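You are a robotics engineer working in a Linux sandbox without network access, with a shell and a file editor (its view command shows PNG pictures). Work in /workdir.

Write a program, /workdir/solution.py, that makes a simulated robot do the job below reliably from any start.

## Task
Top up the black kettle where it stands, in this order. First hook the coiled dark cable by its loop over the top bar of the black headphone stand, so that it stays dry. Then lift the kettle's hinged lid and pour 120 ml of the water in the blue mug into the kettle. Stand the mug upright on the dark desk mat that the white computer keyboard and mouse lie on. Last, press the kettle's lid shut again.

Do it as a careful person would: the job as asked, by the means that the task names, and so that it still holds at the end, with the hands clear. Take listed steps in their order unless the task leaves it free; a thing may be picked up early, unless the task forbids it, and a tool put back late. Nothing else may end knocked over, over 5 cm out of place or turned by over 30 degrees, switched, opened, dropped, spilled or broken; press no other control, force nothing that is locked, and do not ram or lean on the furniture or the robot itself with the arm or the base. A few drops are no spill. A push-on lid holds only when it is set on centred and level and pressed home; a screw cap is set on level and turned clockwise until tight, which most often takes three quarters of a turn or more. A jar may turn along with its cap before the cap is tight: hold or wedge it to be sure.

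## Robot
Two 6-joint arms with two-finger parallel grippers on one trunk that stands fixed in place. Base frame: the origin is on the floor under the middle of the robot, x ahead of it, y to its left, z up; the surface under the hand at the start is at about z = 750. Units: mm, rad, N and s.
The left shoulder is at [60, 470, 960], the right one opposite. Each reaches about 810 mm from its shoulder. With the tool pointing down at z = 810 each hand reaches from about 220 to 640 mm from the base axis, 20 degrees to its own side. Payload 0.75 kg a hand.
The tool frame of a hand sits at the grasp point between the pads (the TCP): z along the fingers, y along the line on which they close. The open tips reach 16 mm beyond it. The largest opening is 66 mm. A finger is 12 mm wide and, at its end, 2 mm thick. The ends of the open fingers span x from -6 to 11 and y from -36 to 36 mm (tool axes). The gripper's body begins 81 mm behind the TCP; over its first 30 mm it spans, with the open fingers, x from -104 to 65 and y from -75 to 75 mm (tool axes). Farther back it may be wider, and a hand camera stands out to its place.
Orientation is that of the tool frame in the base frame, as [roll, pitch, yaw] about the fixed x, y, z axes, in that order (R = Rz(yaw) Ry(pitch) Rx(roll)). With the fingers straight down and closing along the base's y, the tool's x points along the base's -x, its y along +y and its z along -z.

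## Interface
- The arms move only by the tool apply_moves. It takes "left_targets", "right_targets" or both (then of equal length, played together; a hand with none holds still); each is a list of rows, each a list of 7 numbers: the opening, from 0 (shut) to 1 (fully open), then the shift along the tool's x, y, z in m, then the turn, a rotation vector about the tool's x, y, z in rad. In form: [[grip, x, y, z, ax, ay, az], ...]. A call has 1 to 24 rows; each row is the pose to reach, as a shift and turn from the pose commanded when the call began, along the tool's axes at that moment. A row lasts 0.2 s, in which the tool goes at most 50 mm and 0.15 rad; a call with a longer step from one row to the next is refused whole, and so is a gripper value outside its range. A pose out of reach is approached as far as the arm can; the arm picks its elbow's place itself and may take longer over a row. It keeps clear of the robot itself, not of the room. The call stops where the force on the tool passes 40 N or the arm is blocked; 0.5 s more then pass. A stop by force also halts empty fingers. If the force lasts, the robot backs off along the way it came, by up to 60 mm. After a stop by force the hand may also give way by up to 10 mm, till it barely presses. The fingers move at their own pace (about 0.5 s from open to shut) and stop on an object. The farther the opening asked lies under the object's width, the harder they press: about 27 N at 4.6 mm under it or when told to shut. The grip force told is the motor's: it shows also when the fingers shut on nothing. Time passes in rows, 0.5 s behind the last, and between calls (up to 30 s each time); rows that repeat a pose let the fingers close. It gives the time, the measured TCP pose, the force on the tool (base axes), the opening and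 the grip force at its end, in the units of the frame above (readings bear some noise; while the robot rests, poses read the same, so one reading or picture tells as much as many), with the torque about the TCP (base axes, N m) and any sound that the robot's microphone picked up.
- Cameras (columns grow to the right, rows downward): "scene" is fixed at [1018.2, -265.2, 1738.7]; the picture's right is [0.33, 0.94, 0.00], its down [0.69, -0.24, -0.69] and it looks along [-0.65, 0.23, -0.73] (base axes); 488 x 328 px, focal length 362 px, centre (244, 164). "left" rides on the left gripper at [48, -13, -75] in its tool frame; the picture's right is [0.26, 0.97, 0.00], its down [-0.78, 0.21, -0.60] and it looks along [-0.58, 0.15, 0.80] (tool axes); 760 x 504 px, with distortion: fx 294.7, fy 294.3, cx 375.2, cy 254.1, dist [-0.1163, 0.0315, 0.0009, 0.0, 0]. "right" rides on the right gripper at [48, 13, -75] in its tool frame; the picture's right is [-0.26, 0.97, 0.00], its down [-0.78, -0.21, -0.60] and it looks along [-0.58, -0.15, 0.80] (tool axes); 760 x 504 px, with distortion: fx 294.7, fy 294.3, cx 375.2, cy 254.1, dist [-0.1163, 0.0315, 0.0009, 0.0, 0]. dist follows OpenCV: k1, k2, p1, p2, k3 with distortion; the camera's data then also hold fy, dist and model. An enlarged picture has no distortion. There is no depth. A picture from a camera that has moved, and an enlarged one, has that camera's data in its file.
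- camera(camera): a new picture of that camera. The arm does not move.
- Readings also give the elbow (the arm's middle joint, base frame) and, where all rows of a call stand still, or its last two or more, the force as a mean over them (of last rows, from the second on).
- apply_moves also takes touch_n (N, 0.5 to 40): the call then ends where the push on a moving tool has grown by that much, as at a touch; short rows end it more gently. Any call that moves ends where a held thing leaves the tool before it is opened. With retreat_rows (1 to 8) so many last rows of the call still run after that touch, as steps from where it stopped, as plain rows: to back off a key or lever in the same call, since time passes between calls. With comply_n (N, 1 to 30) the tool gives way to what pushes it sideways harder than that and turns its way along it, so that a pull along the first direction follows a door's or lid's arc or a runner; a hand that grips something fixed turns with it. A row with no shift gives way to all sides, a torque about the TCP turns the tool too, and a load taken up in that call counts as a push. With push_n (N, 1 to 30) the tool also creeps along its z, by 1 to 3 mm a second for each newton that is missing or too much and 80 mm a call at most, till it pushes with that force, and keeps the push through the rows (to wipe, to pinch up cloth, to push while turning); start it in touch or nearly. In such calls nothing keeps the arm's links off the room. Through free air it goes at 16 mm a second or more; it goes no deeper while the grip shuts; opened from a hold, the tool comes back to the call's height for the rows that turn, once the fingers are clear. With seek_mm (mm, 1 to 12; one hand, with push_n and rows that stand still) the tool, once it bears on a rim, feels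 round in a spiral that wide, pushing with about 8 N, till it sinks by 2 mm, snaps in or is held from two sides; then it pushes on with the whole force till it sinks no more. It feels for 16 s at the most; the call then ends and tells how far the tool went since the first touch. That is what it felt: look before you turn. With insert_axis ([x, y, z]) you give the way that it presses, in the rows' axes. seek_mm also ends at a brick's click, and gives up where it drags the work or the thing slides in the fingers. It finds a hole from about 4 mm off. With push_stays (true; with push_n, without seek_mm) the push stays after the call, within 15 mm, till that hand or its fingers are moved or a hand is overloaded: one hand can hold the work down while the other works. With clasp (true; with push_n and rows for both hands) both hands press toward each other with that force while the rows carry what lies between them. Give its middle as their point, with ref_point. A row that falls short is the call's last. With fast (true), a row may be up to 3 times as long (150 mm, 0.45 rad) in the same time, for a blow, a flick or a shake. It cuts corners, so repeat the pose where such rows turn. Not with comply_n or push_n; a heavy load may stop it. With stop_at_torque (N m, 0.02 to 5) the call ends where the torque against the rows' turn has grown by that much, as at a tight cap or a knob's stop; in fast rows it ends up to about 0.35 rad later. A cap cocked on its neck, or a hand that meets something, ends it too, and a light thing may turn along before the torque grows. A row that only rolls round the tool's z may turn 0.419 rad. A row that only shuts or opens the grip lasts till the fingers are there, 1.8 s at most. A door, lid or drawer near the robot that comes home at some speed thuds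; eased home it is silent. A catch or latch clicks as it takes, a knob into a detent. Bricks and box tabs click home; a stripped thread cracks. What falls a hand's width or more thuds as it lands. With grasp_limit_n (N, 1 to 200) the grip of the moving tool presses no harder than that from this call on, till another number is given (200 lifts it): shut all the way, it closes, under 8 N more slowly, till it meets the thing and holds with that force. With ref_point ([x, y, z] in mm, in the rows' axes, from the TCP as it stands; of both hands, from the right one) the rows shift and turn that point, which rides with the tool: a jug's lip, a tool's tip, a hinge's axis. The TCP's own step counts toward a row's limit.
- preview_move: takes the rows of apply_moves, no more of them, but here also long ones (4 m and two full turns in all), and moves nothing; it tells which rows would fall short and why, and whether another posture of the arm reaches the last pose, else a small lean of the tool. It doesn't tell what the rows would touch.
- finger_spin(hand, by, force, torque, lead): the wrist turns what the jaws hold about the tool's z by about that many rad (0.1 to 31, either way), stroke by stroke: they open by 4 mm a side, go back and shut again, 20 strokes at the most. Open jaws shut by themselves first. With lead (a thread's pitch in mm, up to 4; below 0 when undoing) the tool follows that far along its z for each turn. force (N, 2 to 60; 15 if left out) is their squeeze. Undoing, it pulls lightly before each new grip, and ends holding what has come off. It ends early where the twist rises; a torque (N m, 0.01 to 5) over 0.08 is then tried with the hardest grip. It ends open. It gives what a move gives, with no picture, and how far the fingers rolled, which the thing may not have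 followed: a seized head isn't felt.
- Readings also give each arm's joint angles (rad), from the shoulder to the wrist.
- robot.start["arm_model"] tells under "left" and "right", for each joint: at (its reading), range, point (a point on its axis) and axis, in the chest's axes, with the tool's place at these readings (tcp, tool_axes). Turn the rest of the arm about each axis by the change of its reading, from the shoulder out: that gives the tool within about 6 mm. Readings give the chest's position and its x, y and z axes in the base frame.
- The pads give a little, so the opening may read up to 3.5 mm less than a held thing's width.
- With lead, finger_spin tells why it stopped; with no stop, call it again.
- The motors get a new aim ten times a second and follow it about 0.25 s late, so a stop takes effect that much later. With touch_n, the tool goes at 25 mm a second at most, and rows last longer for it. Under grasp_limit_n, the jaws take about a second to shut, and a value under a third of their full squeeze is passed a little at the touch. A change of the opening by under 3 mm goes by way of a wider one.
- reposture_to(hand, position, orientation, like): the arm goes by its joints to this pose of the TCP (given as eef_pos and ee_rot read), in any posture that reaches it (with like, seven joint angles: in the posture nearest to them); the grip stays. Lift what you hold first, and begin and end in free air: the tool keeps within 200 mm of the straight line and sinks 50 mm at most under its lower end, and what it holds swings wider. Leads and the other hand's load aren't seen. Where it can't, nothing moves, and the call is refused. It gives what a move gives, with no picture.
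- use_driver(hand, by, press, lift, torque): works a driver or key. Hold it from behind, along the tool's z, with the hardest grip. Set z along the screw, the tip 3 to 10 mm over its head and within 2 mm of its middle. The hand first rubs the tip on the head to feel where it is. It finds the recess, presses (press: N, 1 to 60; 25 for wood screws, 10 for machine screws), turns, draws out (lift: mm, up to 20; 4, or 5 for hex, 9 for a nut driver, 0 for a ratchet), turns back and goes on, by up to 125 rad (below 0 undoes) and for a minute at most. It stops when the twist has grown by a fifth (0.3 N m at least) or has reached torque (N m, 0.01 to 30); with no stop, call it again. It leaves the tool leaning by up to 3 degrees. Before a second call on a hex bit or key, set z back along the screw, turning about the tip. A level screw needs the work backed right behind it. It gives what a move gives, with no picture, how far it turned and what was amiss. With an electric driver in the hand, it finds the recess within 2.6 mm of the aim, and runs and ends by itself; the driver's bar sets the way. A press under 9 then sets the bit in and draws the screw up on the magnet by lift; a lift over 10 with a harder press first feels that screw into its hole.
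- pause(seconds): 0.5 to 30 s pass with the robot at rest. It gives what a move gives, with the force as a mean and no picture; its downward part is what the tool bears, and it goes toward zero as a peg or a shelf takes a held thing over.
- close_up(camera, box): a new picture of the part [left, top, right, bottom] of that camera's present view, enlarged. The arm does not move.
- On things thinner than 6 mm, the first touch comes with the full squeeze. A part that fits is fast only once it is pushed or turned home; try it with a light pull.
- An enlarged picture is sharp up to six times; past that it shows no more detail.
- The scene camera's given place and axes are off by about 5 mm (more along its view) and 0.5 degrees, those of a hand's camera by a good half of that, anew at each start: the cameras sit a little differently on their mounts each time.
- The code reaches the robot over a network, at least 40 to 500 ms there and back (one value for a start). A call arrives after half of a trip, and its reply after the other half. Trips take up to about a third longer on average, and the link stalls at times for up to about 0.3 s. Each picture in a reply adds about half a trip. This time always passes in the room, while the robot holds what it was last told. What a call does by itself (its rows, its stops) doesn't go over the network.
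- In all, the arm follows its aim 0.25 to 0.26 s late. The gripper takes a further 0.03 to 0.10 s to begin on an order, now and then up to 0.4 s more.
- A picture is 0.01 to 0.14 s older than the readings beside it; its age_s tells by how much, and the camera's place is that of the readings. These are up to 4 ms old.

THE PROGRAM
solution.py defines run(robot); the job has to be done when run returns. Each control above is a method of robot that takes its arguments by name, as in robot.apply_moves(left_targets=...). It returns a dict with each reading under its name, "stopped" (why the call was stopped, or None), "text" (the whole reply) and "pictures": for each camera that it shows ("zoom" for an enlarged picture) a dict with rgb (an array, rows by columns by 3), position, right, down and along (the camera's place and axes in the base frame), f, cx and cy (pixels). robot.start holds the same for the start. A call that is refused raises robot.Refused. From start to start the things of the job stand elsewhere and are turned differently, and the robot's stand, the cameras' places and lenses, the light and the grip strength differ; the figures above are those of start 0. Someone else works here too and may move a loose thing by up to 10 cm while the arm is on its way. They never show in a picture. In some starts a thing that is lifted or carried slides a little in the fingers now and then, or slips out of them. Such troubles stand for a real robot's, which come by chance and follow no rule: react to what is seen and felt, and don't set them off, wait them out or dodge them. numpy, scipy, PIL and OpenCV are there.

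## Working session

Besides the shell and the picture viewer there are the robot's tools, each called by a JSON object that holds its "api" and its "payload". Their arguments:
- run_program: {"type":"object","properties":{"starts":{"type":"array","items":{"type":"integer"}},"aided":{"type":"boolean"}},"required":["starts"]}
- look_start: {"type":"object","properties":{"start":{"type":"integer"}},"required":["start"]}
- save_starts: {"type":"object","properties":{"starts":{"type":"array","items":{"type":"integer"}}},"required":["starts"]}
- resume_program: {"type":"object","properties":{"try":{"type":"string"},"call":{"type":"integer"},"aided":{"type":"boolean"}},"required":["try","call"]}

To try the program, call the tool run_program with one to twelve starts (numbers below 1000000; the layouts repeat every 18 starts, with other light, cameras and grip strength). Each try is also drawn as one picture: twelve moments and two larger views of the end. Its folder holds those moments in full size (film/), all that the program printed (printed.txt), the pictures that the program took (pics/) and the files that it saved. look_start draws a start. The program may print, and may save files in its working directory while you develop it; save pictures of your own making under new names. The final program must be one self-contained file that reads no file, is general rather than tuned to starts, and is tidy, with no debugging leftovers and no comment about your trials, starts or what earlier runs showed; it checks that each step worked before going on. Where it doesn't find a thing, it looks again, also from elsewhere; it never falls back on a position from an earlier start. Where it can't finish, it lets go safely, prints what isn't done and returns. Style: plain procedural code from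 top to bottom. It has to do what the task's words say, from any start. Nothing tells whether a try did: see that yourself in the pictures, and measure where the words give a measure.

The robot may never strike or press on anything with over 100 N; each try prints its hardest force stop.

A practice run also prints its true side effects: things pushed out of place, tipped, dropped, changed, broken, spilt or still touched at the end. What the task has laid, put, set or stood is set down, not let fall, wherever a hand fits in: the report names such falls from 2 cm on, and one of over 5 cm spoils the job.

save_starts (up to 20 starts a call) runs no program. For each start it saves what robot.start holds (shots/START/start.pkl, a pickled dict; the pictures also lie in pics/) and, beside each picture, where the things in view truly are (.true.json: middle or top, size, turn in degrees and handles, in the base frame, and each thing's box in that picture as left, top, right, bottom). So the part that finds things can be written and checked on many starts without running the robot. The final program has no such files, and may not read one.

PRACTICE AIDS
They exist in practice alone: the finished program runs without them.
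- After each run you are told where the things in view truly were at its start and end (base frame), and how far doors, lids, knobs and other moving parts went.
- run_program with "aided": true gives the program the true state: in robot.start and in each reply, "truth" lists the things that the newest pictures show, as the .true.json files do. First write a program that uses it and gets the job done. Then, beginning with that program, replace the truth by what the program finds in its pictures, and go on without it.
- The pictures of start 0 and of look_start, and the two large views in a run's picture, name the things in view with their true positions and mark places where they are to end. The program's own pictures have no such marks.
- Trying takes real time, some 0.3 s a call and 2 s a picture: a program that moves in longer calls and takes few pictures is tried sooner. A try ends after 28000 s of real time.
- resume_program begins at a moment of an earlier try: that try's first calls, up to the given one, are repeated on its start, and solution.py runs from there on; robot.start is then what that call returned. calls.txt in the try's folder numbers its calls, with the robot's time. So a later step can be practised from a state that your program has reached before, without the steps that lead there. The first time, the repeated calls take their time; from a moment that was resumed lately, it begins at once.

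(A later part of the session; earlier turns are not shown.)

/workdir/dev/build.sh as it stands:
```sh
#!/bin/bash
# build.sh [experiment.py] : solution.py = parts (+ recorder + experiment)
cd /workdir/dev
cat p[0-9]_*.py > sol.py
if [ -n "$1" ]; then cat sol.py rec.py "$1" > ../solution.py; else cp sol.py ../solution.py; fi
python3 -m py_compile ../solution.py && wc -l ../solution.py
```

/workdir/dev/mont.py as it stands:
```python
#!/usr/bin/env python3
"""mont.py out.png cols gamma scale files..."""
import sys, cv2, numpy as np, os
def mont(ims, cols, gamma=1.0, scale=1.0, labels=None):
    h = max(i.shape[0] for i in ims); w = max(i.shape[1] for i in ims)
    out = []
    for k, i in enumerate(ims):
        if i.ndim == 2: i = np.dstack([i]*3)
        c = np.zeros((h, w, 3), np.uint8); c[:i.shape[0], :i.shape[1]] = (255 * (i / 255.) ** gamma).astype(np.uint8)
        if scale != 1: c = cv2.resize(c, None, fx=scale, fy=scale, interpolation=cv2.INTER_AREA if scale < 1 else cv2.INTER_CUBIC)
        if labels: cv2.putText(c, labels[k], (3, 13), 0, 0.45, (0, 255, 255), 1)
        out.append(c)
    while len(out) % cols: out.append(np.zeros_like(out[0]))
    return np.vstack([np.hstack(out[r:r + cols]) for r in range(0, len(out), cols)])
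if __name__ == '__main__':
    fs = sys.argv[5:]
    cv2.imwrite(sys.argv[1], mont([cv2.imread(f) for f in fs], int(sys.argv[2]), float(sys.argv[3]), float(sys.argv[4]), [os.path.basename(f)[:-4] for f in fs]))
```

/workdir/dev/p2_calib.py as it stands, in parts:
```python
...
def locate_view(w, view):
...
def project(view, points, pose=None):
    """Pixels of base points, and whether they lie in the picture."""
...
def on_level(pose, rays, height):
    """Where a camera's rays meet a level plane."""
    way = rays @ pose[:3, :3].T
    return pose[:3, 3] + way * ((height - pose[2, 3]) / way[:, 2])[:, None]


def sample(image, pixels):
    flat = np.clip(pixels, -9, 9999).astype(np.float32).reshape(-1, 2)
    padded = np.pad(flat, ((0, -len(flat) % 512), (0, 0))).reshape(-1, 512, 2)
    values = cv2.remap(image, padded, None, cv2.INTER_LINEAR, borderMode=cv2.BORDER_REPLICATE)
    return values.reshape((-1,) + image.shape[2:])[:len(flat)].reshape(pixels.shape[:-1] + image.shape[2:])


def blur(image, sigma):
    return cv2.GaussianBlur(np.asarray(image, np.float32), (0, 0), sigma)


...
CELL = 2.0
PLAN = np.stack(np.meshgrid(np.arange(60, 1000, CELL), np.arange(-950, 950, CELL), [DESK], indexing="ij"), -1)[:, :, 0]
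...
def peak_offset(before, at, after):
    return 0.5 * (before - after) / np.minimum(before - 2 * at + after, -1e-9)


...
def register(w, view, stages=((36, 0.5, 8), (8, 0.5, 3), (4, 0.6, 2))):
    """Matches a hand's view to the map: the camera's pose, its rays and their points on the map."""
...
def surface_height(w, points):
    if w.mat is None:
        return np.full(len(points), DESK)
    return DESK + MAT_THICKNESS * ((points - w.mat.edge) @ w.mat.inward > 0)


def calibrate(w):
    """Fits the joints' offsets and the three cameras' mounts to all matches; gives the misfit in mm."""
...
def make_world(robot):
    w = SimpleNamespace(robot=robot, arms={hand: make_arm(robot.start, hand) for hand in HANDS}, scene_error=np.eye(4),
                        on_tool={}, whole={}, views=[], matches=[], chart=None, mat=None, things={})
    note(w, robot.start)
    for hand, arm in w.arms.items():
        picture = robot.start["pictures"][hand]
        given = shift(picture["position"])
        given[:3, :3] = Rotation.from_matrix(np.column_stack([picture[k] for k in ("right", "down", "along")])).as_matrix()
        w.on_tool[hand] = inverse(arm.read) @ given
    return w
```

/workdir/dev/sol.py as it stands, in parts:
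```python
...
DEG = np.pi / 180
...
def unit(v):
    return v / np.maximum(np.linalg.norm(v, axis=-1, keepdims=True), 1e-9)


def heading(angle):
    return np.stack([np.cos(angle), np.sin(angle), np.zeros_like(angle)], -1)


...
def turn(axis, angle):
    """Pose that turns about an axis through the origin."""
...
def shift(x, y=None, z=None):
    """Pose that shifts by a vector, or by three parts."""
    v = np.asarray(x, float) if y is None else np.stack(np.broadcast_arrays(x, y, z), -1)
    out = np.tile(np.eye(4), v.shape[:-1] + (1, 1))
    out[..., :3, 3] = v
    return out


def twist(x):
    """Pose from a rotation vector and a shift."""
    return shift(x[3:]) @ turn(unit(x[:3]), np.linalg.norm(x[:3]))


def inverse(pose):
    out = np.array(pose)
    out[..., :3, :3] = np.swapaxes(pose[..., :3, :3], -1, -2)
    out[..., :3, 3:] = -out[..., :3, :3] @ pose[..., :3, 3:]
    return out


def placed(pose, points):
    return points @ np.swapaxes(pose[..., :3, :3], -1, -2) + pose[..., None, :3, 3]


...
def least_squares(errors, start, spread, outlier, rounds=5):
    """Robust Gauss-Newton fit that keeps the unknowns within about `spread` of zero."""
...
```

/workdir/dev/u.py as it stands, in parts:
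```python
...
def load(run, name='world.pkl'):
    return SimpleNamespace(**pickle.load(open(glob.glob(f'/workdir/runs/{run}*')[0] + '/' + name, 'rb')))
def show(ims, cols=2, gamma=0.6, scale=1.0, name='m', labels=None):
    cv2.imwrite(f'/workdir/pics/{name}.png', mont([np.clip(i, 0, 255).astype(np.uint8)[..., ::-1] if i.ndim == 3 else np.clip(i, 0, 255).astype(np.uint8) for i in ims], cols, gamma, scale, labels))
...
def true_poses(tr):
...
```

View /workdir/pics/m.png

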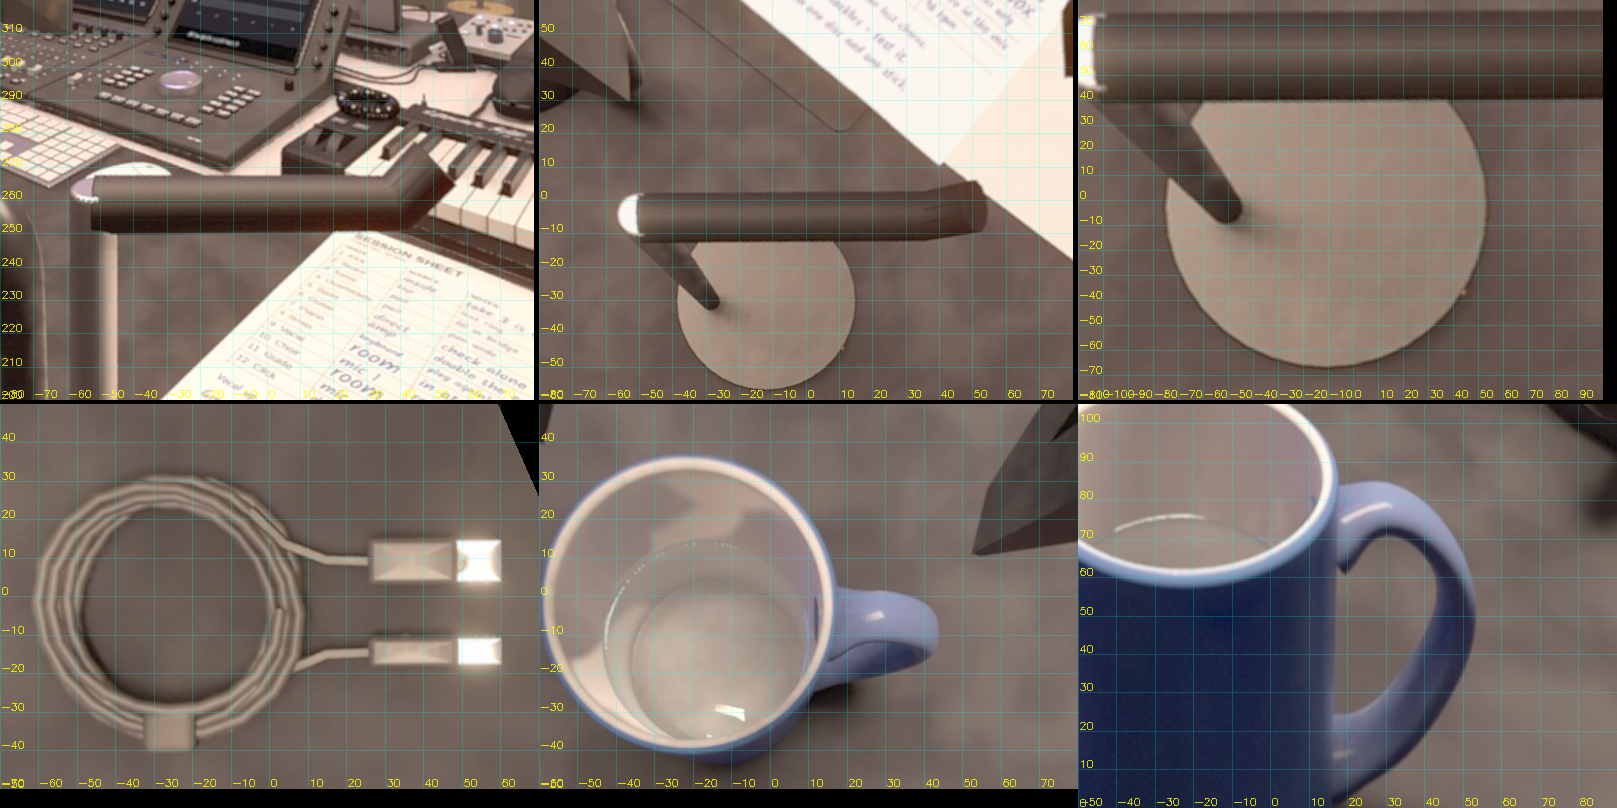

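```bash
cd /workdir/dev && cat > p3_things.py <<'EOF'
# ---------------------------------------------------------------- shapes of the things
# Each has its origin on the desk under its axis. Its x points to the kettle's or the mug's handle, to the
# tip of the stand's bar or to the cable's plugs.

def spaced(corners, step):
    """Points along a polyline and its directions there."""
    corners = np.array(corners, float)
    length = np.r_[0, np.cumsum(np.linalg.norm(np.diff(corners, axis=0), axis=1))]
    marks = (np.arange(int(length[-1] / step) + 1) + 0.5) * length[-1] / (int(length[-1] / step) + 1)
    ahead, behind = (np.column_stack([np.interp(marks + d, length, c) for c in corners.T]) for d in (0.3, -0.3))
    return (ahead + behind) / 2, unit(ahead - behind)


def arc(radius, z, first=0, last=360):
    return radius * heading(np.linspace(first, last, 61) * DEG) + z * Z


def make_shape(edges=(), rods=(), cones=(), circles=(), step=6.0):
    """edges: polylines; rods: (polyline, radius); cones: (x, lower z, its radius, upper z, its radius)."""
    lines = [spaced(edge, step) for edge in edges]
    tubes = [np.column_stack([*spaced(line, step)]) for line, _ in rods]
    tubes = [np.column_stack([t, np.tile([radius, 0], (len(t), 1))]) for t, (_, radius) in zip(tubes, rods)]
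    for x, z0, r0, z1, r1 in cones:
        if z1 - z0 > 25:
            at, way = spaced([(x, 0, z0), (x, 0, z1)], step)
            tubes.append(np.column_stack([at, way, np.interp(at[:, 2], (z0, z1), (r0, r1)), np.full(len(at), (r1 - r0) / (z1 - z0))]))
    return SimpleNamespace(
        points=np.vstack([p for p, _ in lines]), ways=np.vstack([d for _, d in lines]), cones=cones, circles=circles,
        tubes=np.vstack(tubes + [np.zeros((0, 8))]),
        rods=[(np.array(a, float), np.array(b, float), r) for line, r in rods for a, b in zip(line, line[1:])])


MUG_RADIUS, MUG_HEIGHT, MUG_BORE, MUG_FLOOR = 39.0, 95.0, 35.0, 6.0
MUG = make_shape(
    edges=[arc(MUG_RADIUS - 1.2, MUG_HEIGHT - 0.4), arc(MUG_RADIUS - 1, 1)], cones=[(0, 0, MUG_RADIUS, MUG_HEIGHT - 1, MUG_RADIUS)],
    rods=[([(41, 0, 77), (51, 0, 81), (62, 0, 77), (70, 0, 65), (72, 0, 52), (67, 0, 37), (56, 0, 25), (41, 0, 19)], 6)],
    circles=[(MUG_RADIUS - 1.2, MUG_HEIGHT)], step=4.0)

RIM, RIM_RADIUS, HINGE, KNOB, LID_OPEN = 196.0, 59.0, np.array([62.0, 0, 199]), np.array([-13.0, 0, 221]), 82 * DEG
SPOUT = [(-30, 51, RIM), (-46, 35, RIM), (-60, 19, RIM), (-72, 8, RIM), (-77, 0, RIM)]
KETTLE = make_shape(
    edges=[arc(RIM_RADIUS, RIM, -120, 120), SPOUT, SPOUT * np.array([1, -1, 1]), arc(77, 4)],
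    cones=[(0, 0, 78, RIM - 2, RIM_RADIUS), (-45, 170, 20, RIM - 2, 30)],
    rods=[([(66, 0, 174), (100, 0, 173), (117, 0, 166), (126, 0, 150), (129, 0, 70), (122, 0, 52), (105, 0, 43), (78, 0, 42)], 11.5),
          ([(40, -69, 22), (55, -95, 22)], 8)],
    circles=[(RIM_RADIUS, RIM), (77, 4)])
LID = make_shape(
    edges=[arc(57.5, 200, -133, 133), [(-39, -41, 200), (-39, 41, 200)], arc(11, KNOB[2]) + KNOB[0] * X],
    cones=[(9, 198, 48, 204, 46), (KNOB[0], 205, 5, 225, 11)], step=4.0)

BAR, BAR_RADIUS, POST, BEND, TIP = 262.0, 8.0, -36.0, 52.0, np.array([66.0, 0, 272])
STAND = make_shape(
    edges=[arc(65, 8)], cones=[(0, 0, 65, 8, 65)], circles=[(65, 8)],
    rods=[([(POST, 0, 12), (POST, 0, BAR - 8)], 6.5), ([(POST + 4, 0, BAR), (BEND, 0, BAR), TIP], BAR_RADIUS)], step=5.0)

COIL, COIL_HALF, COIL_Z = 29.5, 5.0, 6.0
CABLE = make_shape(
    edges=[[(53, y, 6), (85, y, 5)] for y in (17.5, 6.5, -8.5, -15.5)] + [[(86, 7, 5), (86, 17, 5)], [(86, -9, 5), (86, -15, 5)]],
    rods=[([tuple(p) for p in arc(COIL, COIL_Z)[::3]], COIL_HALF), ([(36, 15, 4), (42, 12, 4), (52, 12, 4)], 1.3),
          ([(35, -15, 4), (42, -12, 4), (52, -12, 4)], 1.3)],
    circles=[(COIL - COIL_HALF, COIL_Z), (COIL + COIL_HALF, COIL_Z)], step=3.0)
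SHAPES = {"kettle": KETTLE, "mug": MUG, "stand": STAND, "cable": CABLE, "lid": LID}


def lid_pose(kettle, angle):
    return kettle @ shift(HINGE) @ turn(Y, angle) @ shift(-HINGE)


def distance_to(shape, points):
    """Signed distance of points, in a shape's own axes, from its solids."""
    nearest = np.full(points.shape[:-1], 1e4)
    for x, z0, r0, z1, r1 in shape.cones:
        z = points[..., 2]
        side = np.hypot(points[..., 0] - x, points[..., 1]) - np.interp(z, (z0, z1), (r0, r1))
        end = np.maximum(z0 - z, z - z1)
        nearest = np.minimum(nearest, np.where((side > 0) & (end > 0), np.hypot(side, end), np.maximum(side, end)))
    for a, b, radius in shape.rods:
        along = np.clip((points - a) @ (b - a) / ((b - a) @ (b - a)), 0, 1)
        nearest = np.minimum(nearest, np.linalg.norm(points - a - along[..., None] * (b - a), axis=-1) - radius)
    return nearest


def behind_cones(shape, points, eye):
    """Whether a shape's thick parts hide points from an eye, all in its own axes."""
    steps = np.array([3, 6, 10, 15, 22, 30, 45, 60, 80, 100, 125, 150, 180, 220, 260, 300, 350.0])
    steps = np.minimum(steps, np.linalg.norm(eye - points, axis=1)[:, None])
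    along = points[:, None] + steps[..., None] * unit(eye - points)[:, None]
    return (distance_to(SimpleNamespace(cones=shape.cones, rods=()), along) < -1.0).any(1)


def behind_fingers(view, points):
    if view.camera == "scene":
        return np.zeros(len(points), bool)
    local, eye = placed(inverse(view.tool), points), placed(inverse(view.tool), view.pose[None, :3, 3])[0]
    hidden = np.zeros(len(points), bool)
    for side in (-1, 1):
        half = view.width / 2
        faces = np.array([[0, -side, -0.075, 1.2 + half], [0, side, 0.39, -8.2 - half], [0, side, 0, -27 - half], [0, 0, 1, -17],
                          [-1, 0, 0.33, -10.3], [1, 0, 0.47, -15.5], [1, 0, 0, -37], [0, 0, -1, -72]])
        start, slope = faces[:, :3] @ eye + faces[:, 3] - 2.0, (local - eye) @ faces[:, :3].T
        cross = -start / np.where(np.abs(slope) < 1e-9, 1e-9, slope)
        hidden |= np.where(slope < 0, cross, 0).max(1) < np.where(slope >= 0, cross, 1).min(1).clip(max=1)
    return hidden


def outline(shape, eye):
    """Points and directions of the edges that a shape shows to an eye, in its own axes."""
    at, way, radius, slope = shape.tubes[:, :3], shape.tubes[:, 3:6], shape.tubes[:, 6], shape.tubes[:, 7]
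    height = ((eye - at) * way).sum(1)
    toward = eye - at - height[:, None] * way
    cosine = (radius + slope * height) / np.maximum(np.linalg.norm(toward, axis=1), 1e-6)
    keep = (np.abs(cosine) < 0.95) & (np.abs(height) < 8 * np.linalg.norm(toward, axis=1))
    points, ways = [shape.points], [shape.ways]
    for side in (-1, 1):
        sine = side * np.sqrt(1 - np.minimum(cosine ** 2, 1))
        out = cosine[:, None] * unit(toward) + sine[:, None] * np.cross(way, unit(toward))
        points.append((at + radius[:, None] * out)[keep])
        ways.append((way + slope[:, None] * out)[keep])
    points, ways = np.vstack(points), np.vstack(ways)
    shown = ~behind_cones(shape, points, eye)
    return points[shown], ways[shown]


def visible_outline(view, shape, pose, blockers=()):
    """The outline's points in view: in the shape's axes, as pixels, and the edge's normal there."""
    eye = view.pose[None, :3, 3]
    points, ways = outline(shape, placed(inverse(pose), eye)[0])
    base = placed(pose, points)
    pixels, seen = project(view, base)
    seen &= ~behind_fingers(view, base)
    for other, at in blockers:
        seen &= ~behind_cones(other, placed(inverse(at), base), placed(inverse(at), eye)[0])
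    along = unit(project(view, placed(pose, points + 0.5 * ways))[0] - pixels)
    return points[seen], pixels[seen], along[seen][:, ::-1] * [-1, 1]


# ---------------------------------------------------------------- finding the things

def tensor(rgb, sigma):
    """Strength and doubled direction of the colour edges of a picture."""
    shade = blur(np.log(rgb.astype(np.float32) + 8), sigma)
    gx, gy = (cv2.Sobel(shade, cv2.CV_32F, *order, scale=1 / 8) for order in ((1, 0), (0, 1)))
    return np.dstack([(gx * gx + gy * gy).mean(-1), (gx * gx - gy * gy).mean(-1), (2 * gx * gy).mean(-1)])


def edges_of(view):
    if "edges" not in view.cache:
        view.cache["edges"] = tensor(view.rgb, 0.9)
    return view.cache["edges"]


def lined_up(edges, normals):
    """From -1 to 1: how well clear edges have these normals."""
    nx, ny = normals[..., 0], normals[..., 1]
    return (edges[..., 1] * (nx * nx - ny * ny) + edges[..., 2] * 2 * nx * ny) / (edges[..., 0] + 0.014 ** 2)


def support(views, parts, blockers=(), slack=1.0):
    """Share of the outlines of (shape, pose) parts that the views show as edges, give or take `slack` mm."""
    total, count = 0.0, 0
    for view, (shape, pose) in product(views, parts):
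        points, pixels, normals = visible_outline(view, shape, pose, blockers)
        if len(points):
            size = slack * view.f / np.linalg.norm(placed(pose, points) - view.pose[:3, 3], axis=1)
            across = pixels[:, None] + (size[:, None] * np.linspace(-1, 1, 5))[..., None] * normals[:, None]
            total += (np.maximum(lined_up(sample(edges_of(view), across), normals[:, None]), 0) ** 3).max(1).sum()
            count += len(points)
    return total / (count + 30)


def edge_matches(view, shape, pose, reach, blockers):
    """Outline points with the likeliest edge within `reach` mm: points, edge pixels, normals, mm for a pixel."""
    points, pixels, normals = visible_outline(view, shape, pose, blockers)
    if not len(points):
        return points, pixels, normals, np.zeros(0)
    size = np.linalg.norm(placed(pose, points) - view.pose[:3, 3], axis=1) / view.f
    steps = np.linspace(-1, 1, 2 * int(np.clip(reach / np.median(size), 4, 40)) + 1)
    offsets = np.maximum(reach / size, 2.5)[:, None] * steps
    edges = sample(edges_of(view), pixels[:, None] + offsets[..., None] * normals[:, None])
    strength = np.sqrt(edges[..., 0])
    worth = np.maximum(lined_up(edges, normals[:, None]), 0) ** 3 * strength ** 0.4 * np.exp(-steps ** 2)
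    worth[:, 1:-1] *= (strength[:, 1:-1] >= strength[:, :-2]) & (strength[:, 1:-1] >= strength[:, 2:])
    rows, best = np.arange(len(points)), worth[:, 1:-1].argmax(1) + 1
    fine = peak_offset(strength[rows, best - 1], strength[rows, best], strength[rows, best + 1]).clip(-1, 1)
    found = pixels + (offsets[rows, best] + fine * (offsets[:, 1] - offsets[:, 0]))[:, None] * normals
    keep = worth[rows, best] > 0.015
    return points[keep], found[keep], normals[keep], size[keep]


def fit_outline(views, parts_at, spread, reaches, blockers=(), start=None):
    """The unknowns x for which the (shape, pose) parts of parts_at(x) lie on the views' edges."""
    x = np.zeros(len(spread)) if start is None else start
    for reach in reaches:
        found = [(view, k, *edge_matches(view, shape, pose, reach, blockers))
                 for view, (k, (shape, pose)) in product(views, enumerate(parts_at(x)))]

        def errors(x):
            parts = parts_at(x)
            return np.concatenate([((project(view, placed(parts[k][1], points))[0] - pixels) * normals).sum(1) * size / 2
                                   for view, k, points, pixels, normals, size in found])
        x = least_squares(errors, x, spread, reach / 8, 3)
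    return x


def parts_of(w, name, pose):
    parts = [(SHAPES[name], pose)]
    return parts + [(LID, lid_pose(pose, w.lid))] if name == "kettle" else parts


def blockers_for(w, name):
    return [(SHAPES[other], pose) for other, pose in w.things.items() if other != name and other in ("kettle", "mug")]


def fit_standing(w, name, views, pose, reaches):
    """Fits the place and turn of a thing that stands on the desk."""
    def moved(x):
        return shift(x[0], x[1], 0) @ pose @ turn(Z, x[2])
    x = fit_outline(views, lambda x: parts_of(w, name, moved(x)), [20, 20, 0.4], reaches, blockers_for(w, name))
    return moved(x)


def circle_votes(views, circles, grid):
    """For each point of a desk grid, how clearly the views show level circles around it."""
    votes = 0
    for radius, z in circles:
        span = np.arange(-int(radius / CELL) - 4, int(radius / CELL) + 5) * CELL
        dy, dx = np.meshgrid(span, span, indexing="ij")
        band = np.exp(-0.5 * ((np.hypot(dx, dy) - radius) / 2.0) ** 2) / (dx ** 2 + dy ** 2 + 1)
        field, cover = 0, 0
        for view in views:
            pixels, seen = project(view, grid + z * Z)
            if seen.any():
                edges = tensor(sample(view.rgb, pixels), 0.7)
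                seen = ndimage.minimum_filter(seen, 5)
                field = field + edges[..., 1:] * (seen / (edges[..., 0] + 0.02 ** 2))[..., None]
                cover = cover + seen
        if np.any(cover):
            total = (band * (dx ** 2 + dy ** 2)).sum()
            votes = votes + (cv2.filter2D(field[..., 0], -1, band * (dx ** 2 - dy ** 2) / total)
                             + cv2.filter2D(field[..., 1], -1, band * 2 * dx * dy / total)) / np.sqrt(blur(cover, radius / CELL / 2) + 1)
    return votes + np.zeros(grid.shape[:2])


def blueness(views, pose):
    """Share of the mug's side that shows blue, in the view where it is greatest."""
    best = 0.0
    for view in views:
        facing = np.arctan2(*(view.pose[:3, 3] - pose[:3, 3])[1::-1])
        side = pose[:3, 3] + np.vstack([MUG_RADIUS * heading(facing + np.linspace(-0.7, 0.7, 5)) + z * Z for z in (30, 50, 70)])
        pixels, seen = project(view, side)
        colour = sample(view.rgb, pixels).astype(float)
        best = max(best, np.mean(seen & (colour[:, 2] > 1.3 * colour[:, 0] + 3)))
    return best


def search(w, name, views, near=None, within=140):
    """The likeliest pose of a standing thing in the views and its support; near: only around this point."""
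    grid = PLAN[60:320, 100:-100]
    if near is not None:
        i, j = ((near - PLAN[0, 0])[:2] / CELL).astype(int)
        cells = int((within + 90) / CELL)
        grid = PLAN[max(i - cells, 0):i + cells, max(j - cells, 0):j + cells]
    votes = circle_votes(views, SHAPES[name].circles, grid)
    peaks = (votes == ndimage.maximum_filter(votes, 9)) & (votes > 0)
    if near is not None:
        peaks &= np.linalg.norm((grid - near)[..., :2], axis=-1) < within
    spots = grid[peaks][np.argsort(-votes[peaks])]
    if name == "mug":
        spots = [spot for spot in spots[:12] if blueness(views, shift(spot)) > 0.3]
    blockers, best = blockers_for(w, name), (None, 0.0)
    for spot in spots[:3]:
        seeing = [view for view in views if project(view, spot + np.outer([0, 100, 200], Z))[1].any()]
        seeing = sorted(seeing, key=lambda view: np.linalg.norm(view.pose[:3, 3] - spot) / view.f)[:8]
        turns = shift(spot) @ turn(Z, np.arange(0, 360, 8) * DEG)
        worth = np.array([support(seeing, parts_of(w, name, pose), blockers, 4) for pose in turns])
        tops = np.flatnonzero(worth == ndimage.maximum_filter(worth, 5, mode="wrap"))
        for k in tops[np.argsort(-worth[tops])][:2]:
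            pose = fit_standing(w, name, seeing, turns[k], (7, 4, 2.5))
            best = max(best, (pose, support(seeing, parts_of(w, name, pose), blockers, 1.5)), key=lambda b: b[1])
        if best[1] > 0.6:
            break
    return best


EOF
sed -i 's/chart=None, mat=None, things={})/chart=None, mat=None, things={}, lid=0.0)/' p2_calib.py
./build.sh && cat >> u.py <<'EOF'
def draw(view, parts, blockers=(), gamma=0.6, colour=(0, 255, 0)):
    im = (255 * (view.rgb / 255.) ** gamma).astype(np.uint8)
    for shape, pose in parts:
        for u, v in visible_outline(view, shape, pose, blockers)[1]: cv2.circle(im, (int(round(u)), int(round(v))), 1, colour, -1)
    return im
def xyyaw(p): return np.array([p[0, 3], p[1, 3], np.arctan2(p[1, 0], p[0, 0]) / DEG])
OFF = {'kettle': 0, 'mug': -19, 'stand': -10.5, 'cable': -22}
def truth_of(tr): return {k: p @ shift(OFF[k], 0, 0) for k, p in true_poses(tr).items()}
EOF
cat > t5.py <<'EOF'
from u import *
ims = []
for run in ('004_start0', '004_start15'):
    w = load(run); w.lid = 0.0; T = truth_of(w.truth)
    for name in ('kettle', 'mug', 'stand', 'cable'):
        t = time.time()
        pose, s = search(w, name, w.views)
        w.things[name] = pose
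        print(name, xyyaw(pose), xyyaw(pose) - xyyaw(T[name]), round(s, 2), round(time.time() - t, 1))
        for v in w.shots[name][1::2]:
            p = fit_standing(w, name, [v], pose, (7, 4, 2, 1))
            print('    ', v.camera, xyyaw(p) - xyyaw(T[name]), round(support([v], parts_of(w, name, p), blockers_for(w, name)), 2))
        for v in w.shots[name][1::2][-1:] if name != 'kettle' else w.shots[name][1::2][1:4:2]:
            p = fit_standing(w, name, [v], pose, (7, 4, 2, 1))
            ims.append(draw(v, parts_of(w, name, p), blockers_for(w, name)))
show(ims[:4] + ims[5:7], 3, 1, 0.75)
EOF
python3 t5.py
```

```text
817 ../solution.py
kettle [437.64 -67.73 104.75] [4.02 3.83 0.75] 0.71 2.0
     left [ 2.48  6.25 -0.22] 0.65
     left [4.26 8.44 1.14] 0.55
     right [ 3.01  3.39 -0.68] 0.67
     right [3.57 5.66 0.35] 0.63
mug [ 379.96  249.07 -114.99] [1.63 1.99 1.01] 0.75 1.1
     left [0.21 2.91 0.14] 0.68
     left [0.37 3.33 0.02] 0.71
     left [0.14 1.98 2.02] 0.69
     left [-0.28  3.47  1.02] 0.69
     left [-1.65  5.61  1.62] 0.69
stand [ 416.06 -393.67 -144.1 ] [9.46 6.3  0.9 ] 0.72 1.1
     right [ 8.13  6.05 -0.53] 0.65
     right [8.21 5.67 0.53] 0.7
     right [ 9.12 10.05 -2.14] 0.74
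cable [ 405.99 -237.23 -178.77] [5.   4.38 0.23] 0.74 1.5
     right [3.34 3.74 1.02] 0.75
     right [2.43 3.7  1.31] 0.74
kettle [417.42  12.24 -90.32] [-2.58  1.74 -0.32] 0.72 1.9
     left [-3.69  2.5   1.14] 0.64
     left [-1.14  0.93 -0.08] 0.6
     left [-2.59  4.17  1.25] 0.62
     right [-3.17  0.6   0.91] 0.65
     right [-3.77  0.72 -0.03] 0.64
mug [ 359.45  253.28 -107.18] [-2.1  -1.89 -0.18] 0.77 1.0
     left [-1.76 -0.99 -2.05] 0.68
     left [-2.98 -0.64 -0.44] 0.74
     left [-3.49 -2.24  0.62] 0.67
     left [-3.27 -2.4  -0.29] 0.69
     left [-4.21  0.47  0.99] 0.72
stand [ 359.8  -267.61  -52.84] [-3.88  1.01  0.16] 0.75 1.2
     right [-4.89  0.7   1.36] 0.64
     right [-6.71  0.74  1.91] 0.64
     right [-3.42 -0.4   4.85] 0.72
cable [ 274.66  -38.31 -128.18] [-3.88 -2.64 -0.18] 0.69 1.3
     right [-4.95 -2.39 -0.03] 0.74
     right [-5.12 -2.63  0.35] 0.74
```

View /workdir/pics/m.png

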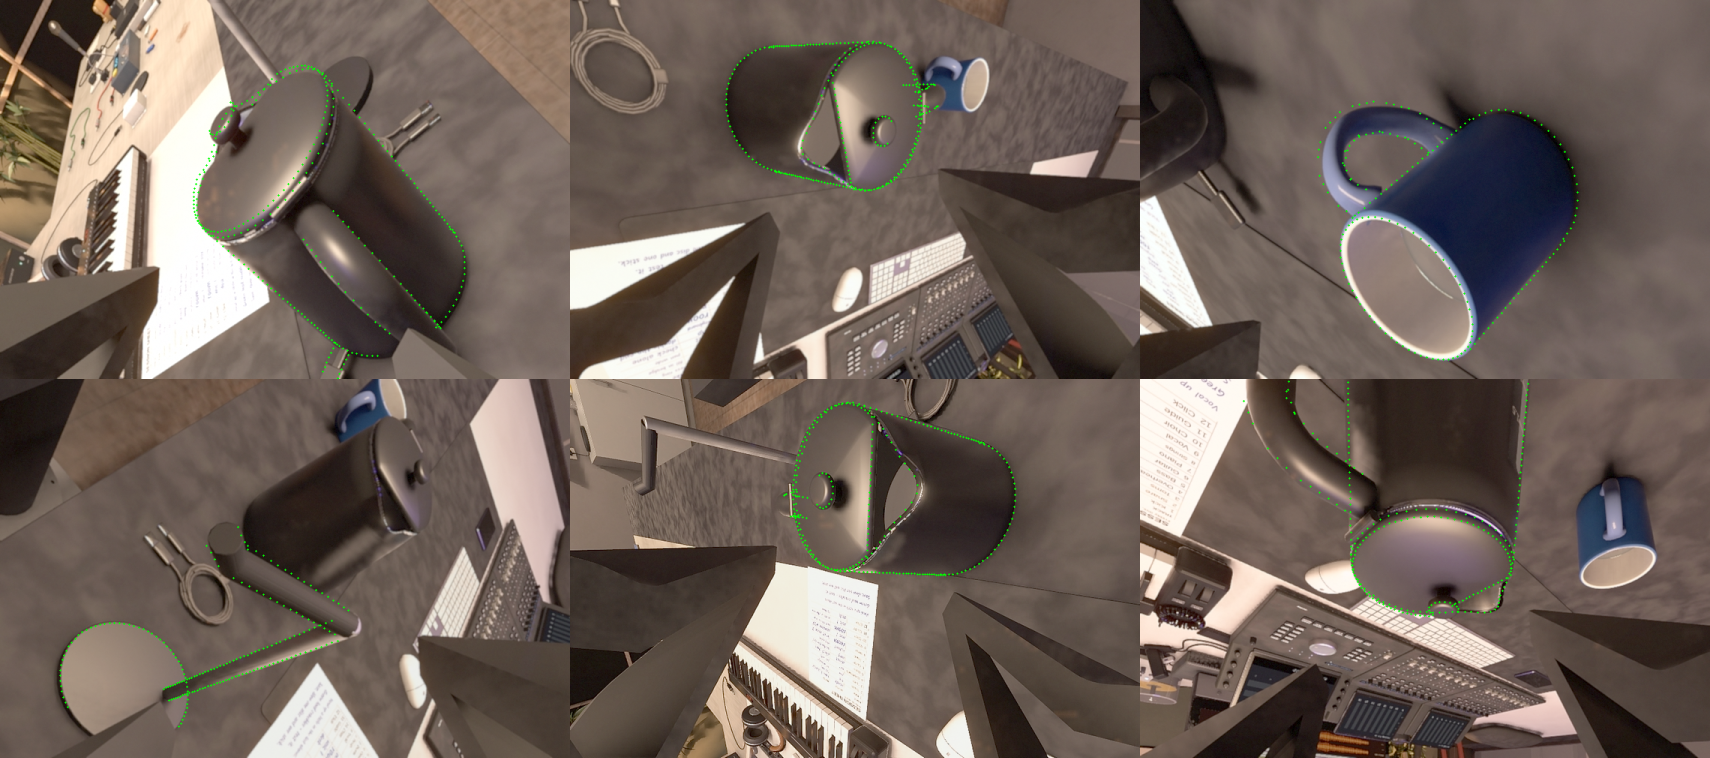

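```bash
cd /workdir/dev && cat > t6.py <<'EOF'
from u import *
def report(w, T, shots=True):
    for arm in w.arms.values(): print('  ', arm.hand, arm.offsets / DEG, arm.mount[:3, 3], Rotation.from_matrix(arm.mount[:3, :3]).as_rotvec() / DEG)
    print('   scene', w.scene_error[:3, 3], Rotation.from_matrix(w.scene_error[:3, :3]).as_rotvec() / DEG)
    for name in ('kettle', 'mug', 'stand', 'cable'):
        pose = fit_standing(w, name, w.views, w.things.get(name, T[name]), (8, 6, 4, 2)); w.things[name] = pose
        out = [xyyaw(pose) - xyyaw(T[name])]
        for v in w.shots[name][1::2]:
            locate_view(w, v)
            out.append(xyyaw(fit_standing(w, name, [v], pose, (7, 4, 2, 1))) - xyyaw(T[name]))
        print('  ', name, ' '.join(str(o[:2].round(1)) for o in out))
for run in ('004_start0', '004_start15'):
    w = load(run); w.lid = 0.0; T = truth_of(w.truth)
    c = w.truth['desk mat']['centre']
    w.mat = SimpleNamespace(edge=np.array(c) - 163 * heading(-1 * DEG), inward=heading(-1 * DEG))
    print(run, 'with mat', calibrate(w)); report(w, T)
    for name in ('kettle', 'mug', 'stand', 'cable'):
        for v in w.shots[name][0::2]:
            locate_view(w, v)
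            f = register(w, v)
            if f: w.matches.append((v, *f[1:])); w.views.append(v)
    print(run, 'all views', len(w.matches), calibrate(w)); report(w, T)
    for v, rays, mapped in w.matches:
        h = surface_height(w, mapped)
        B = on_level(w.whole['scene'].given @ w.scene_error, placed(inverse(w.whole['scene'].given), mapped), h)
        g = lambda y: (on_level(v.pose @ twist(y), rays, h) - B)[:, :2].ravel()
        y = least_squares(g, np.zeros(6), [0.02] * 3 + [8] * 3, 1.0)
        print('     ', v.camera, len(B), np.median(np.abs(g(y * 0))).round(2), np.median(np.abs(g(y))).round(2), y[:3] / DEG, y[3:], v.motors / DEG)
EOF
python3 t6.py
```

```text
004_start0 with mat 0.4964475152107184
   left [-0.07  0.01  0.21 -1.65 -0.13  0.2 ] [-0.02 -3.47  1.41] [ 0.05 -0.12 -0.09]
   right [ 0.87 -0.66  0.7  -0.67 -3.02  2.8 ] [ 0.37 -0.78  2.67] [-0.06  0.17  0.17]
   scene [18.41 -2.11  0.77] [-0.14 -0.21 -0.34]
   kettle [5.5 3.7] [6.2 3.9] [5.1 8.8] [5.2 4.4] [4.4 5.9]
   mug [0.2 3.1] [2.1 3.5] [1.9 3.2] [0.8 2.7] [1.4 2.2] [1.7 3.8]
   stand [5.5 4.7] [8.7 5.9] [10.5  6.2] [10.1  9.7]
   cable [4.7 3.1] [4.  3.5] [3.5 4. ]
004_start0 all views 26 0.5598438353422637
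   left [-0.15 -0.07  0.14 -1.66 -0.06  0.26] [-0.15 -3.71  1.84] [ 0.05 -0.09 -0.06]
   right [ 0.99 -0.24  0.13 -0.75 -2.82  2.84] [-0.04 -0.02  1.49] [-0.11  0.1   0.2 ]
   scene [23.72 -1.58 -3.17] [-0.11 -0.44 -0.36]
   kettle [6.6 4.6] [7.5 3.6] [5.9 7.1] [7.5 7. ] [5.3 5.2]
   mug [0.9 4.4] [2.8 3.9] [2.9 3.3] [1.5 3.4] [2. 3.] [2.9 3.6]
   stand [9.6 5.2] [10.5  5.5] [10.9  5.3] [10.2  6.9]
   cable [6.4 4.9] [5.7 4.2] [5.4 4.8]
      left 307 0.47 0.29 [-0.03 -0.02  0.06] [ 0.64 -0.95  0.29] [51.28 -1.6  82.91 -4.98 94.88 30.6 ]
      left 121 0.52 0.32 [-0.05 -0.15 -0.15] [ 2.01 -0.61 -0.07] [ 25.32  10.03  72.42  27.22  87.09 -83.59]
      left 207 0.45 0.29 [-0.05  0.    0.05] [ 0.45 -0.52  0.85] [ 58.5   -2.58  89.32 -14.9   64.97  81.19]
      left 264 0.57 0.32 [-0.09 -0.08  0.05] [-0.21 -0.77  0.14] [ 11.57  15.7   61.19  15.99 112.01 106.51]
      left 249 0.53 0.33 [ 0.02 -0.13 -0.11] [ 1.81  0.06 -0.64] [-21.6    1.6   82.28  24.12 104.62 -97.12]
      left 318 0.62 0.31 [-0.02 -0.05 -0.01] [ 0.31 -1.11  0.46] [ 26.99 -38.9  117.97 -12.61  75.97  27.5 ]
      right 151 0.58 0.25 [0.73 0.04 0.11] [-0.09  5.8   2.15] [50.88 -1.6  83.02 -4.93 95.11 30.48]
      right 276 0.69 0.46 [0.   0.17 0.36] [-2.64  1.26 -1.33] [ 25.21  10.03  72.31  27.27  87.49 -83.42]
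      right 101 0.51 0.33 [ 0.46 -0.26  0.06] [1.47 4.14 1.87] [ 58.5   -2.81  89.61 -14.78  64.52  81.3 ]
      right 111 1.13 0.24 [ 0.03 -0.32 -0.22] [ 4.35  1.04 -1.11] [ 11.69  15.58  61.08  15.7  112.19 106.63]
      right 161 0.74 0.45 [0.09 0.23 0.12] [-2.89  0.8   0.2 ] [-21.77   1.32  82.39  24.18 104.62 -97.52]
      right 137 0.9 0.19 [ 0.72 -0.03  0.09] [-0.79  4.36  2.94] [ 27.67 -39.02 118.2  -13.12  75.92  28.07]
      left 131 0.51 0.32 [-0.04  0.01  0.04] [-0.41 -0.09  0.36] [ 60.28   5.79  93.22 -12.78  38.27   7.68]
      left 125 0.4 0.33 [-0.02  0.16 -0.02] [-0.89 -0.29 -0.19] [ 26.3    7.51 113.67  86.17  48.87   9.4 ]
      right 70 1.4 0.34 [0.16 0.16 0.33] [-3.05 -0.08  3.66] [ 51.11 -12.72 108.52  -8.48  47.5   -6.42]
      right 262 0.68 0.41 [ 0.29 -0.07  0.11] [ 0.11  3.51 -0.1 ] [19.71 21.72 64.69 37.99 91.67 -1.72]
      left 145 0.32 0.28 [-0.03  0.01  0.07] [ 0.16 -0.3   0.09] [ 37.7   11.12 101.18   1.72  67.72  -2.58]
      left 108 0.35 0.28 [ 0.06 -0.01  0.  ] [0.09 0.36 0.41] [ 32.31 -15.99 138.08  13.58  30.19   3.61]
      left 107 0.56 0.31 [-0.17  0.28  0.04] [-1.11 -0.07  0.78] [12.89 24.98 86.57 29.28 87.61  6.59]
      left 88 0.37 0.31 [0.07 0.03 0.09] [-0.73  0.74  0.37] [ -7.68   8.02 126.68  56.78  67.9   -0.29]
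      left 137 0.43 0.3 [0.06 0.13 0.01] [-1.63  0.44 -0.37] [ 21.6  -39.59 156.3   38.5   26.99  -6.82]
      right 104 0.35 0.26 [0.66 0.16 0.12] [-1.63  5.03  2.47] [  9.63  -1.2   77.69   0.69 106.   -11.97]
      right 89 0.57 0.25 [ 0.39 -0.02 -0.25] [0.25 1.2  1.37] [-37.99 -44.81 130.69  50.08  78.21  -4.58]
      right 171 1.63 0.39 [ 0.15 -0.07 -0.12] [0.87 3.04 0.56] [-34.38   9.63  87.09  50.02 115.79  -9.22]
      right 122 0.46 0.33 [0.27 0.11 0.05] [-0.66  2.63  0.05] [ 34.72   7.39  73.28   0.57 101.81  -6.88]
      right 115 0.53 0.31 [0.42 0.12 0.22] [-1.23  3.72  0.7 ] [32.72 -6.07 93.51  2.29 87.89 -9.51]
004_start15 with mat 0.3685985887529313
   left [-0.07  0.25 -0.24  0.24 -0.   -2.64] [-2.06  3.27  2.05] [-0.04 -0.03  0.05]
   right [ 0.19  0.09 -0.15 -0.75  0.96  2.6 ] [ 1.99  0.93 -3.58] [0.12 0.13 0.1 ]
   scene [-1.08 -0.44 -8.13] [-0.08 -0.54  0.39]
   kettle [-0.7  2. ] [-1.2  1.8] [-0.1  2.5] [-0.5  1.3] [-0.   2.1] [-1.1  1.6]
   mug [-2.5 -0.3] [-0.1  0.2] [-0.7 -1.3] [-1.6 -0.9] [-1.  -2.2] [-1.1 -1.3]
   stand [-3.3  0.2] [-4.1  0.6] [-2.3  3.2] [-0.8  0.1]
   cable [-1.1 -1.4] [-2.1 -2.1] [-2.8 -2.2]
004_start15 all views 27 0.46010818653152796
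   left [-0.04  0.27 -0.17  0.23 -0.12 -2.74] [-1.9   3.12  1.41] [-0.1  -0.05  0.05]
   right [ 0.15  0.07 -0.16 -0.78  1.    2.63] [ 2.27  0.54 -3.79] [0.07 0.1  0.06]
   scene [-1.86  0.03 -9.14] [-0.07 -0.51  0.44]
   kettle [-0.6  1.6] [-1.4  0.5] [0.  2.6] [-0.7  2.3] [0.4 1.6] [-1.   1.3]
   mug [-1.6 -0.5] [-0.3  0.3] [-0.9 -1.3] [-1.6 -0.8] [-1.2 -2.1] [-1.3 -1. ]
   stand [-3.7  0.5] [-4.1  0.4] [-2.5  2.7] [-1.  -0.4]
   cable [-3.1 -2.7] [-3.7 -2.8] [-3.3 -2.5]
      left 205 0.52 0.18 [-0.25  0.09  0.03] [-0.63 -2.32 -1.02] [51.39 -1.49 82.62 -5.1  95.11 31.  ]
      left 111 0.53 0.23 [0.06 0.11 0.1 ] [-1.34  0.42  1.13] [ 24.92   9.68  72.82  27.39  86.92 -84.22]
      left 89 0.5 0.27 [-0.2   0.02  0.03] [-0.68 -1.76 -0.05] [ 58.38  -2.41  89.32 -14.73  64.69  81.59]
      left 260 0.43 0.19 [ 0.15 -0.23 -0.2 ] [2.34 1.02 1.05] [ 11.69  15.3   61.42  15.93 111.78 106.4 ]
      left 186 0.63 0.26 [-0.13  0.18  0.17] [-2.24 -0.62 -0.55] [-21.72   2.01  81.7   24.18 105.08 -97.17]
      left 245 0.46 0.21 [-0.2  -0.05 -0.03] [ 0.34 -1.23 -0.76] [ 26.81 -38.9  117.97 -12.49  75.8   27.1 ]
      right 161 0.4 0.24 [0.12 0.06 0.09] [-0.45  1.16  0.1 ] [51.22 -1.38 82.22 -4.98 95.28 30.6 ]
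      right 258 0.43 0.38 [-0.02  0.06 -0.  ] [-1.09 -0.35  0.32] [ 25.32   9.8   72.82  27.5   87.09 -83.82]
      right 80 0.44 0.26 [ 0.27 -0.22  0.06] [1.61 1.92 1.11] [ 58.61  -2.69  89.61 -14.9   64.69  81.42]
      right 123 0.45 0.28 [ 0.11 -0.25 -0.08] [ 2.56  1.51 -0.9 ] [ 11.52  15.81  60.68  15.58 112.3  106.68]
      right 193 0.41 0.34 [0.04 0.06 0.03] [-0.95  0.64 -0.2 ] [-22.     1.49  82.62  24.29 104.62 -97.52]
      right 109 0.33 0.2 [0.21 0.01 0.06] [-0.72  1.33  0.8 ] [ 27.67 -38.62 117.91 -12.89  75.97  28.19]
      left 88 0.73 0.31 [-0.02 -0.    0.11] [-1.79 -0.12  0.37] [ 55.69  -6.99 108.52  -9.68  35.01   3.9 ]
      left 96 0.47 0.29 [-0.03  0.06  0.04] [-1.57 -1.    0.68] [22.98 30.83 60.1  46.7  88.58  4.98]
      left 127 0.36 0.29 [-0.08  0.07 -0.02] [-0.22 -0.82 -0.91] [ 15.18   1.32 122.21  80.62  58.21   7.39]
      right 117 0.51 0.3 [0.01 0.02 0.09] [-0.52 -0.83  1.12] [ 60.62  -2.69  98.2  -15.3   46.18   5.33]
      right 247 0.51 0.32 [ 0.01  0.01 -0.02] [0.4  0.26 0.37] [ 29.28  26.3   57.18  37.01  85.08 -12.61]
      left 118 0.53 0.28 [-0.04  0.16  0.03] [-0.73 -0.71 -0.44] [ 37.99   8.31 104.91  -0.11  66.52   1.09]
      left 91 0.4 0.25 [-0.21 -0.    0.05] [ 0.33 -1.07 -0.01] [ 33.12 -18.91 140.78  10.77  30.6    7.62]
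      left 98 0.42 0.22 [-0.11  0.04 -0.14] [-0.1  -0.73  0.35] [12.49 22.17 90.93 27.1  86.57  8.71]
      left 97 0.43 0.24 [-0.11 -0.05 -0.1 ] [ 0.41 -1.31 -0.6 ] [ -9.51   6.19 129.37  54.49  68.41  -0.29]
      left 112 0.45 0.23 [-0.13  0.05 -0.01] [-0.39 -0.48 -0.23] [ 20.28 -44.81 158.42  34.38  30.31  -1.2 ]
      right 126 0.3 0.19 [0.08 0.01 0.08] [-0.17  1.04 -0.05] [ 31.51   2.81  72.88   0.97 103.19 -11.12]
      right 75 0.58 0.58 [-0.04 -0.05  0.04] [ 0.93 -1.3  -0.64] [ 34.21 -53.69 134.47  -2.92  45.72  -6.99]
      right 198 0.54 0.4 [ 0.03 -0.   -0.08] [ 0.07  0.65 -0.27] [-17.02  -5.67 105.83  54.2   97.17  -0.69]
      right 179 0.35 0.26 [0.09 0.07 0.06] [-0.5   1.14  0.43] [ 63.71  24.18  48.3    0.69 106.4    0.97]
      right 152 0.34 0.32 [0.03 0.04 0.05] [-0.39  0.39  0.42] [66.52  8.08 76.09 -1.78 88.18  3.72]
```

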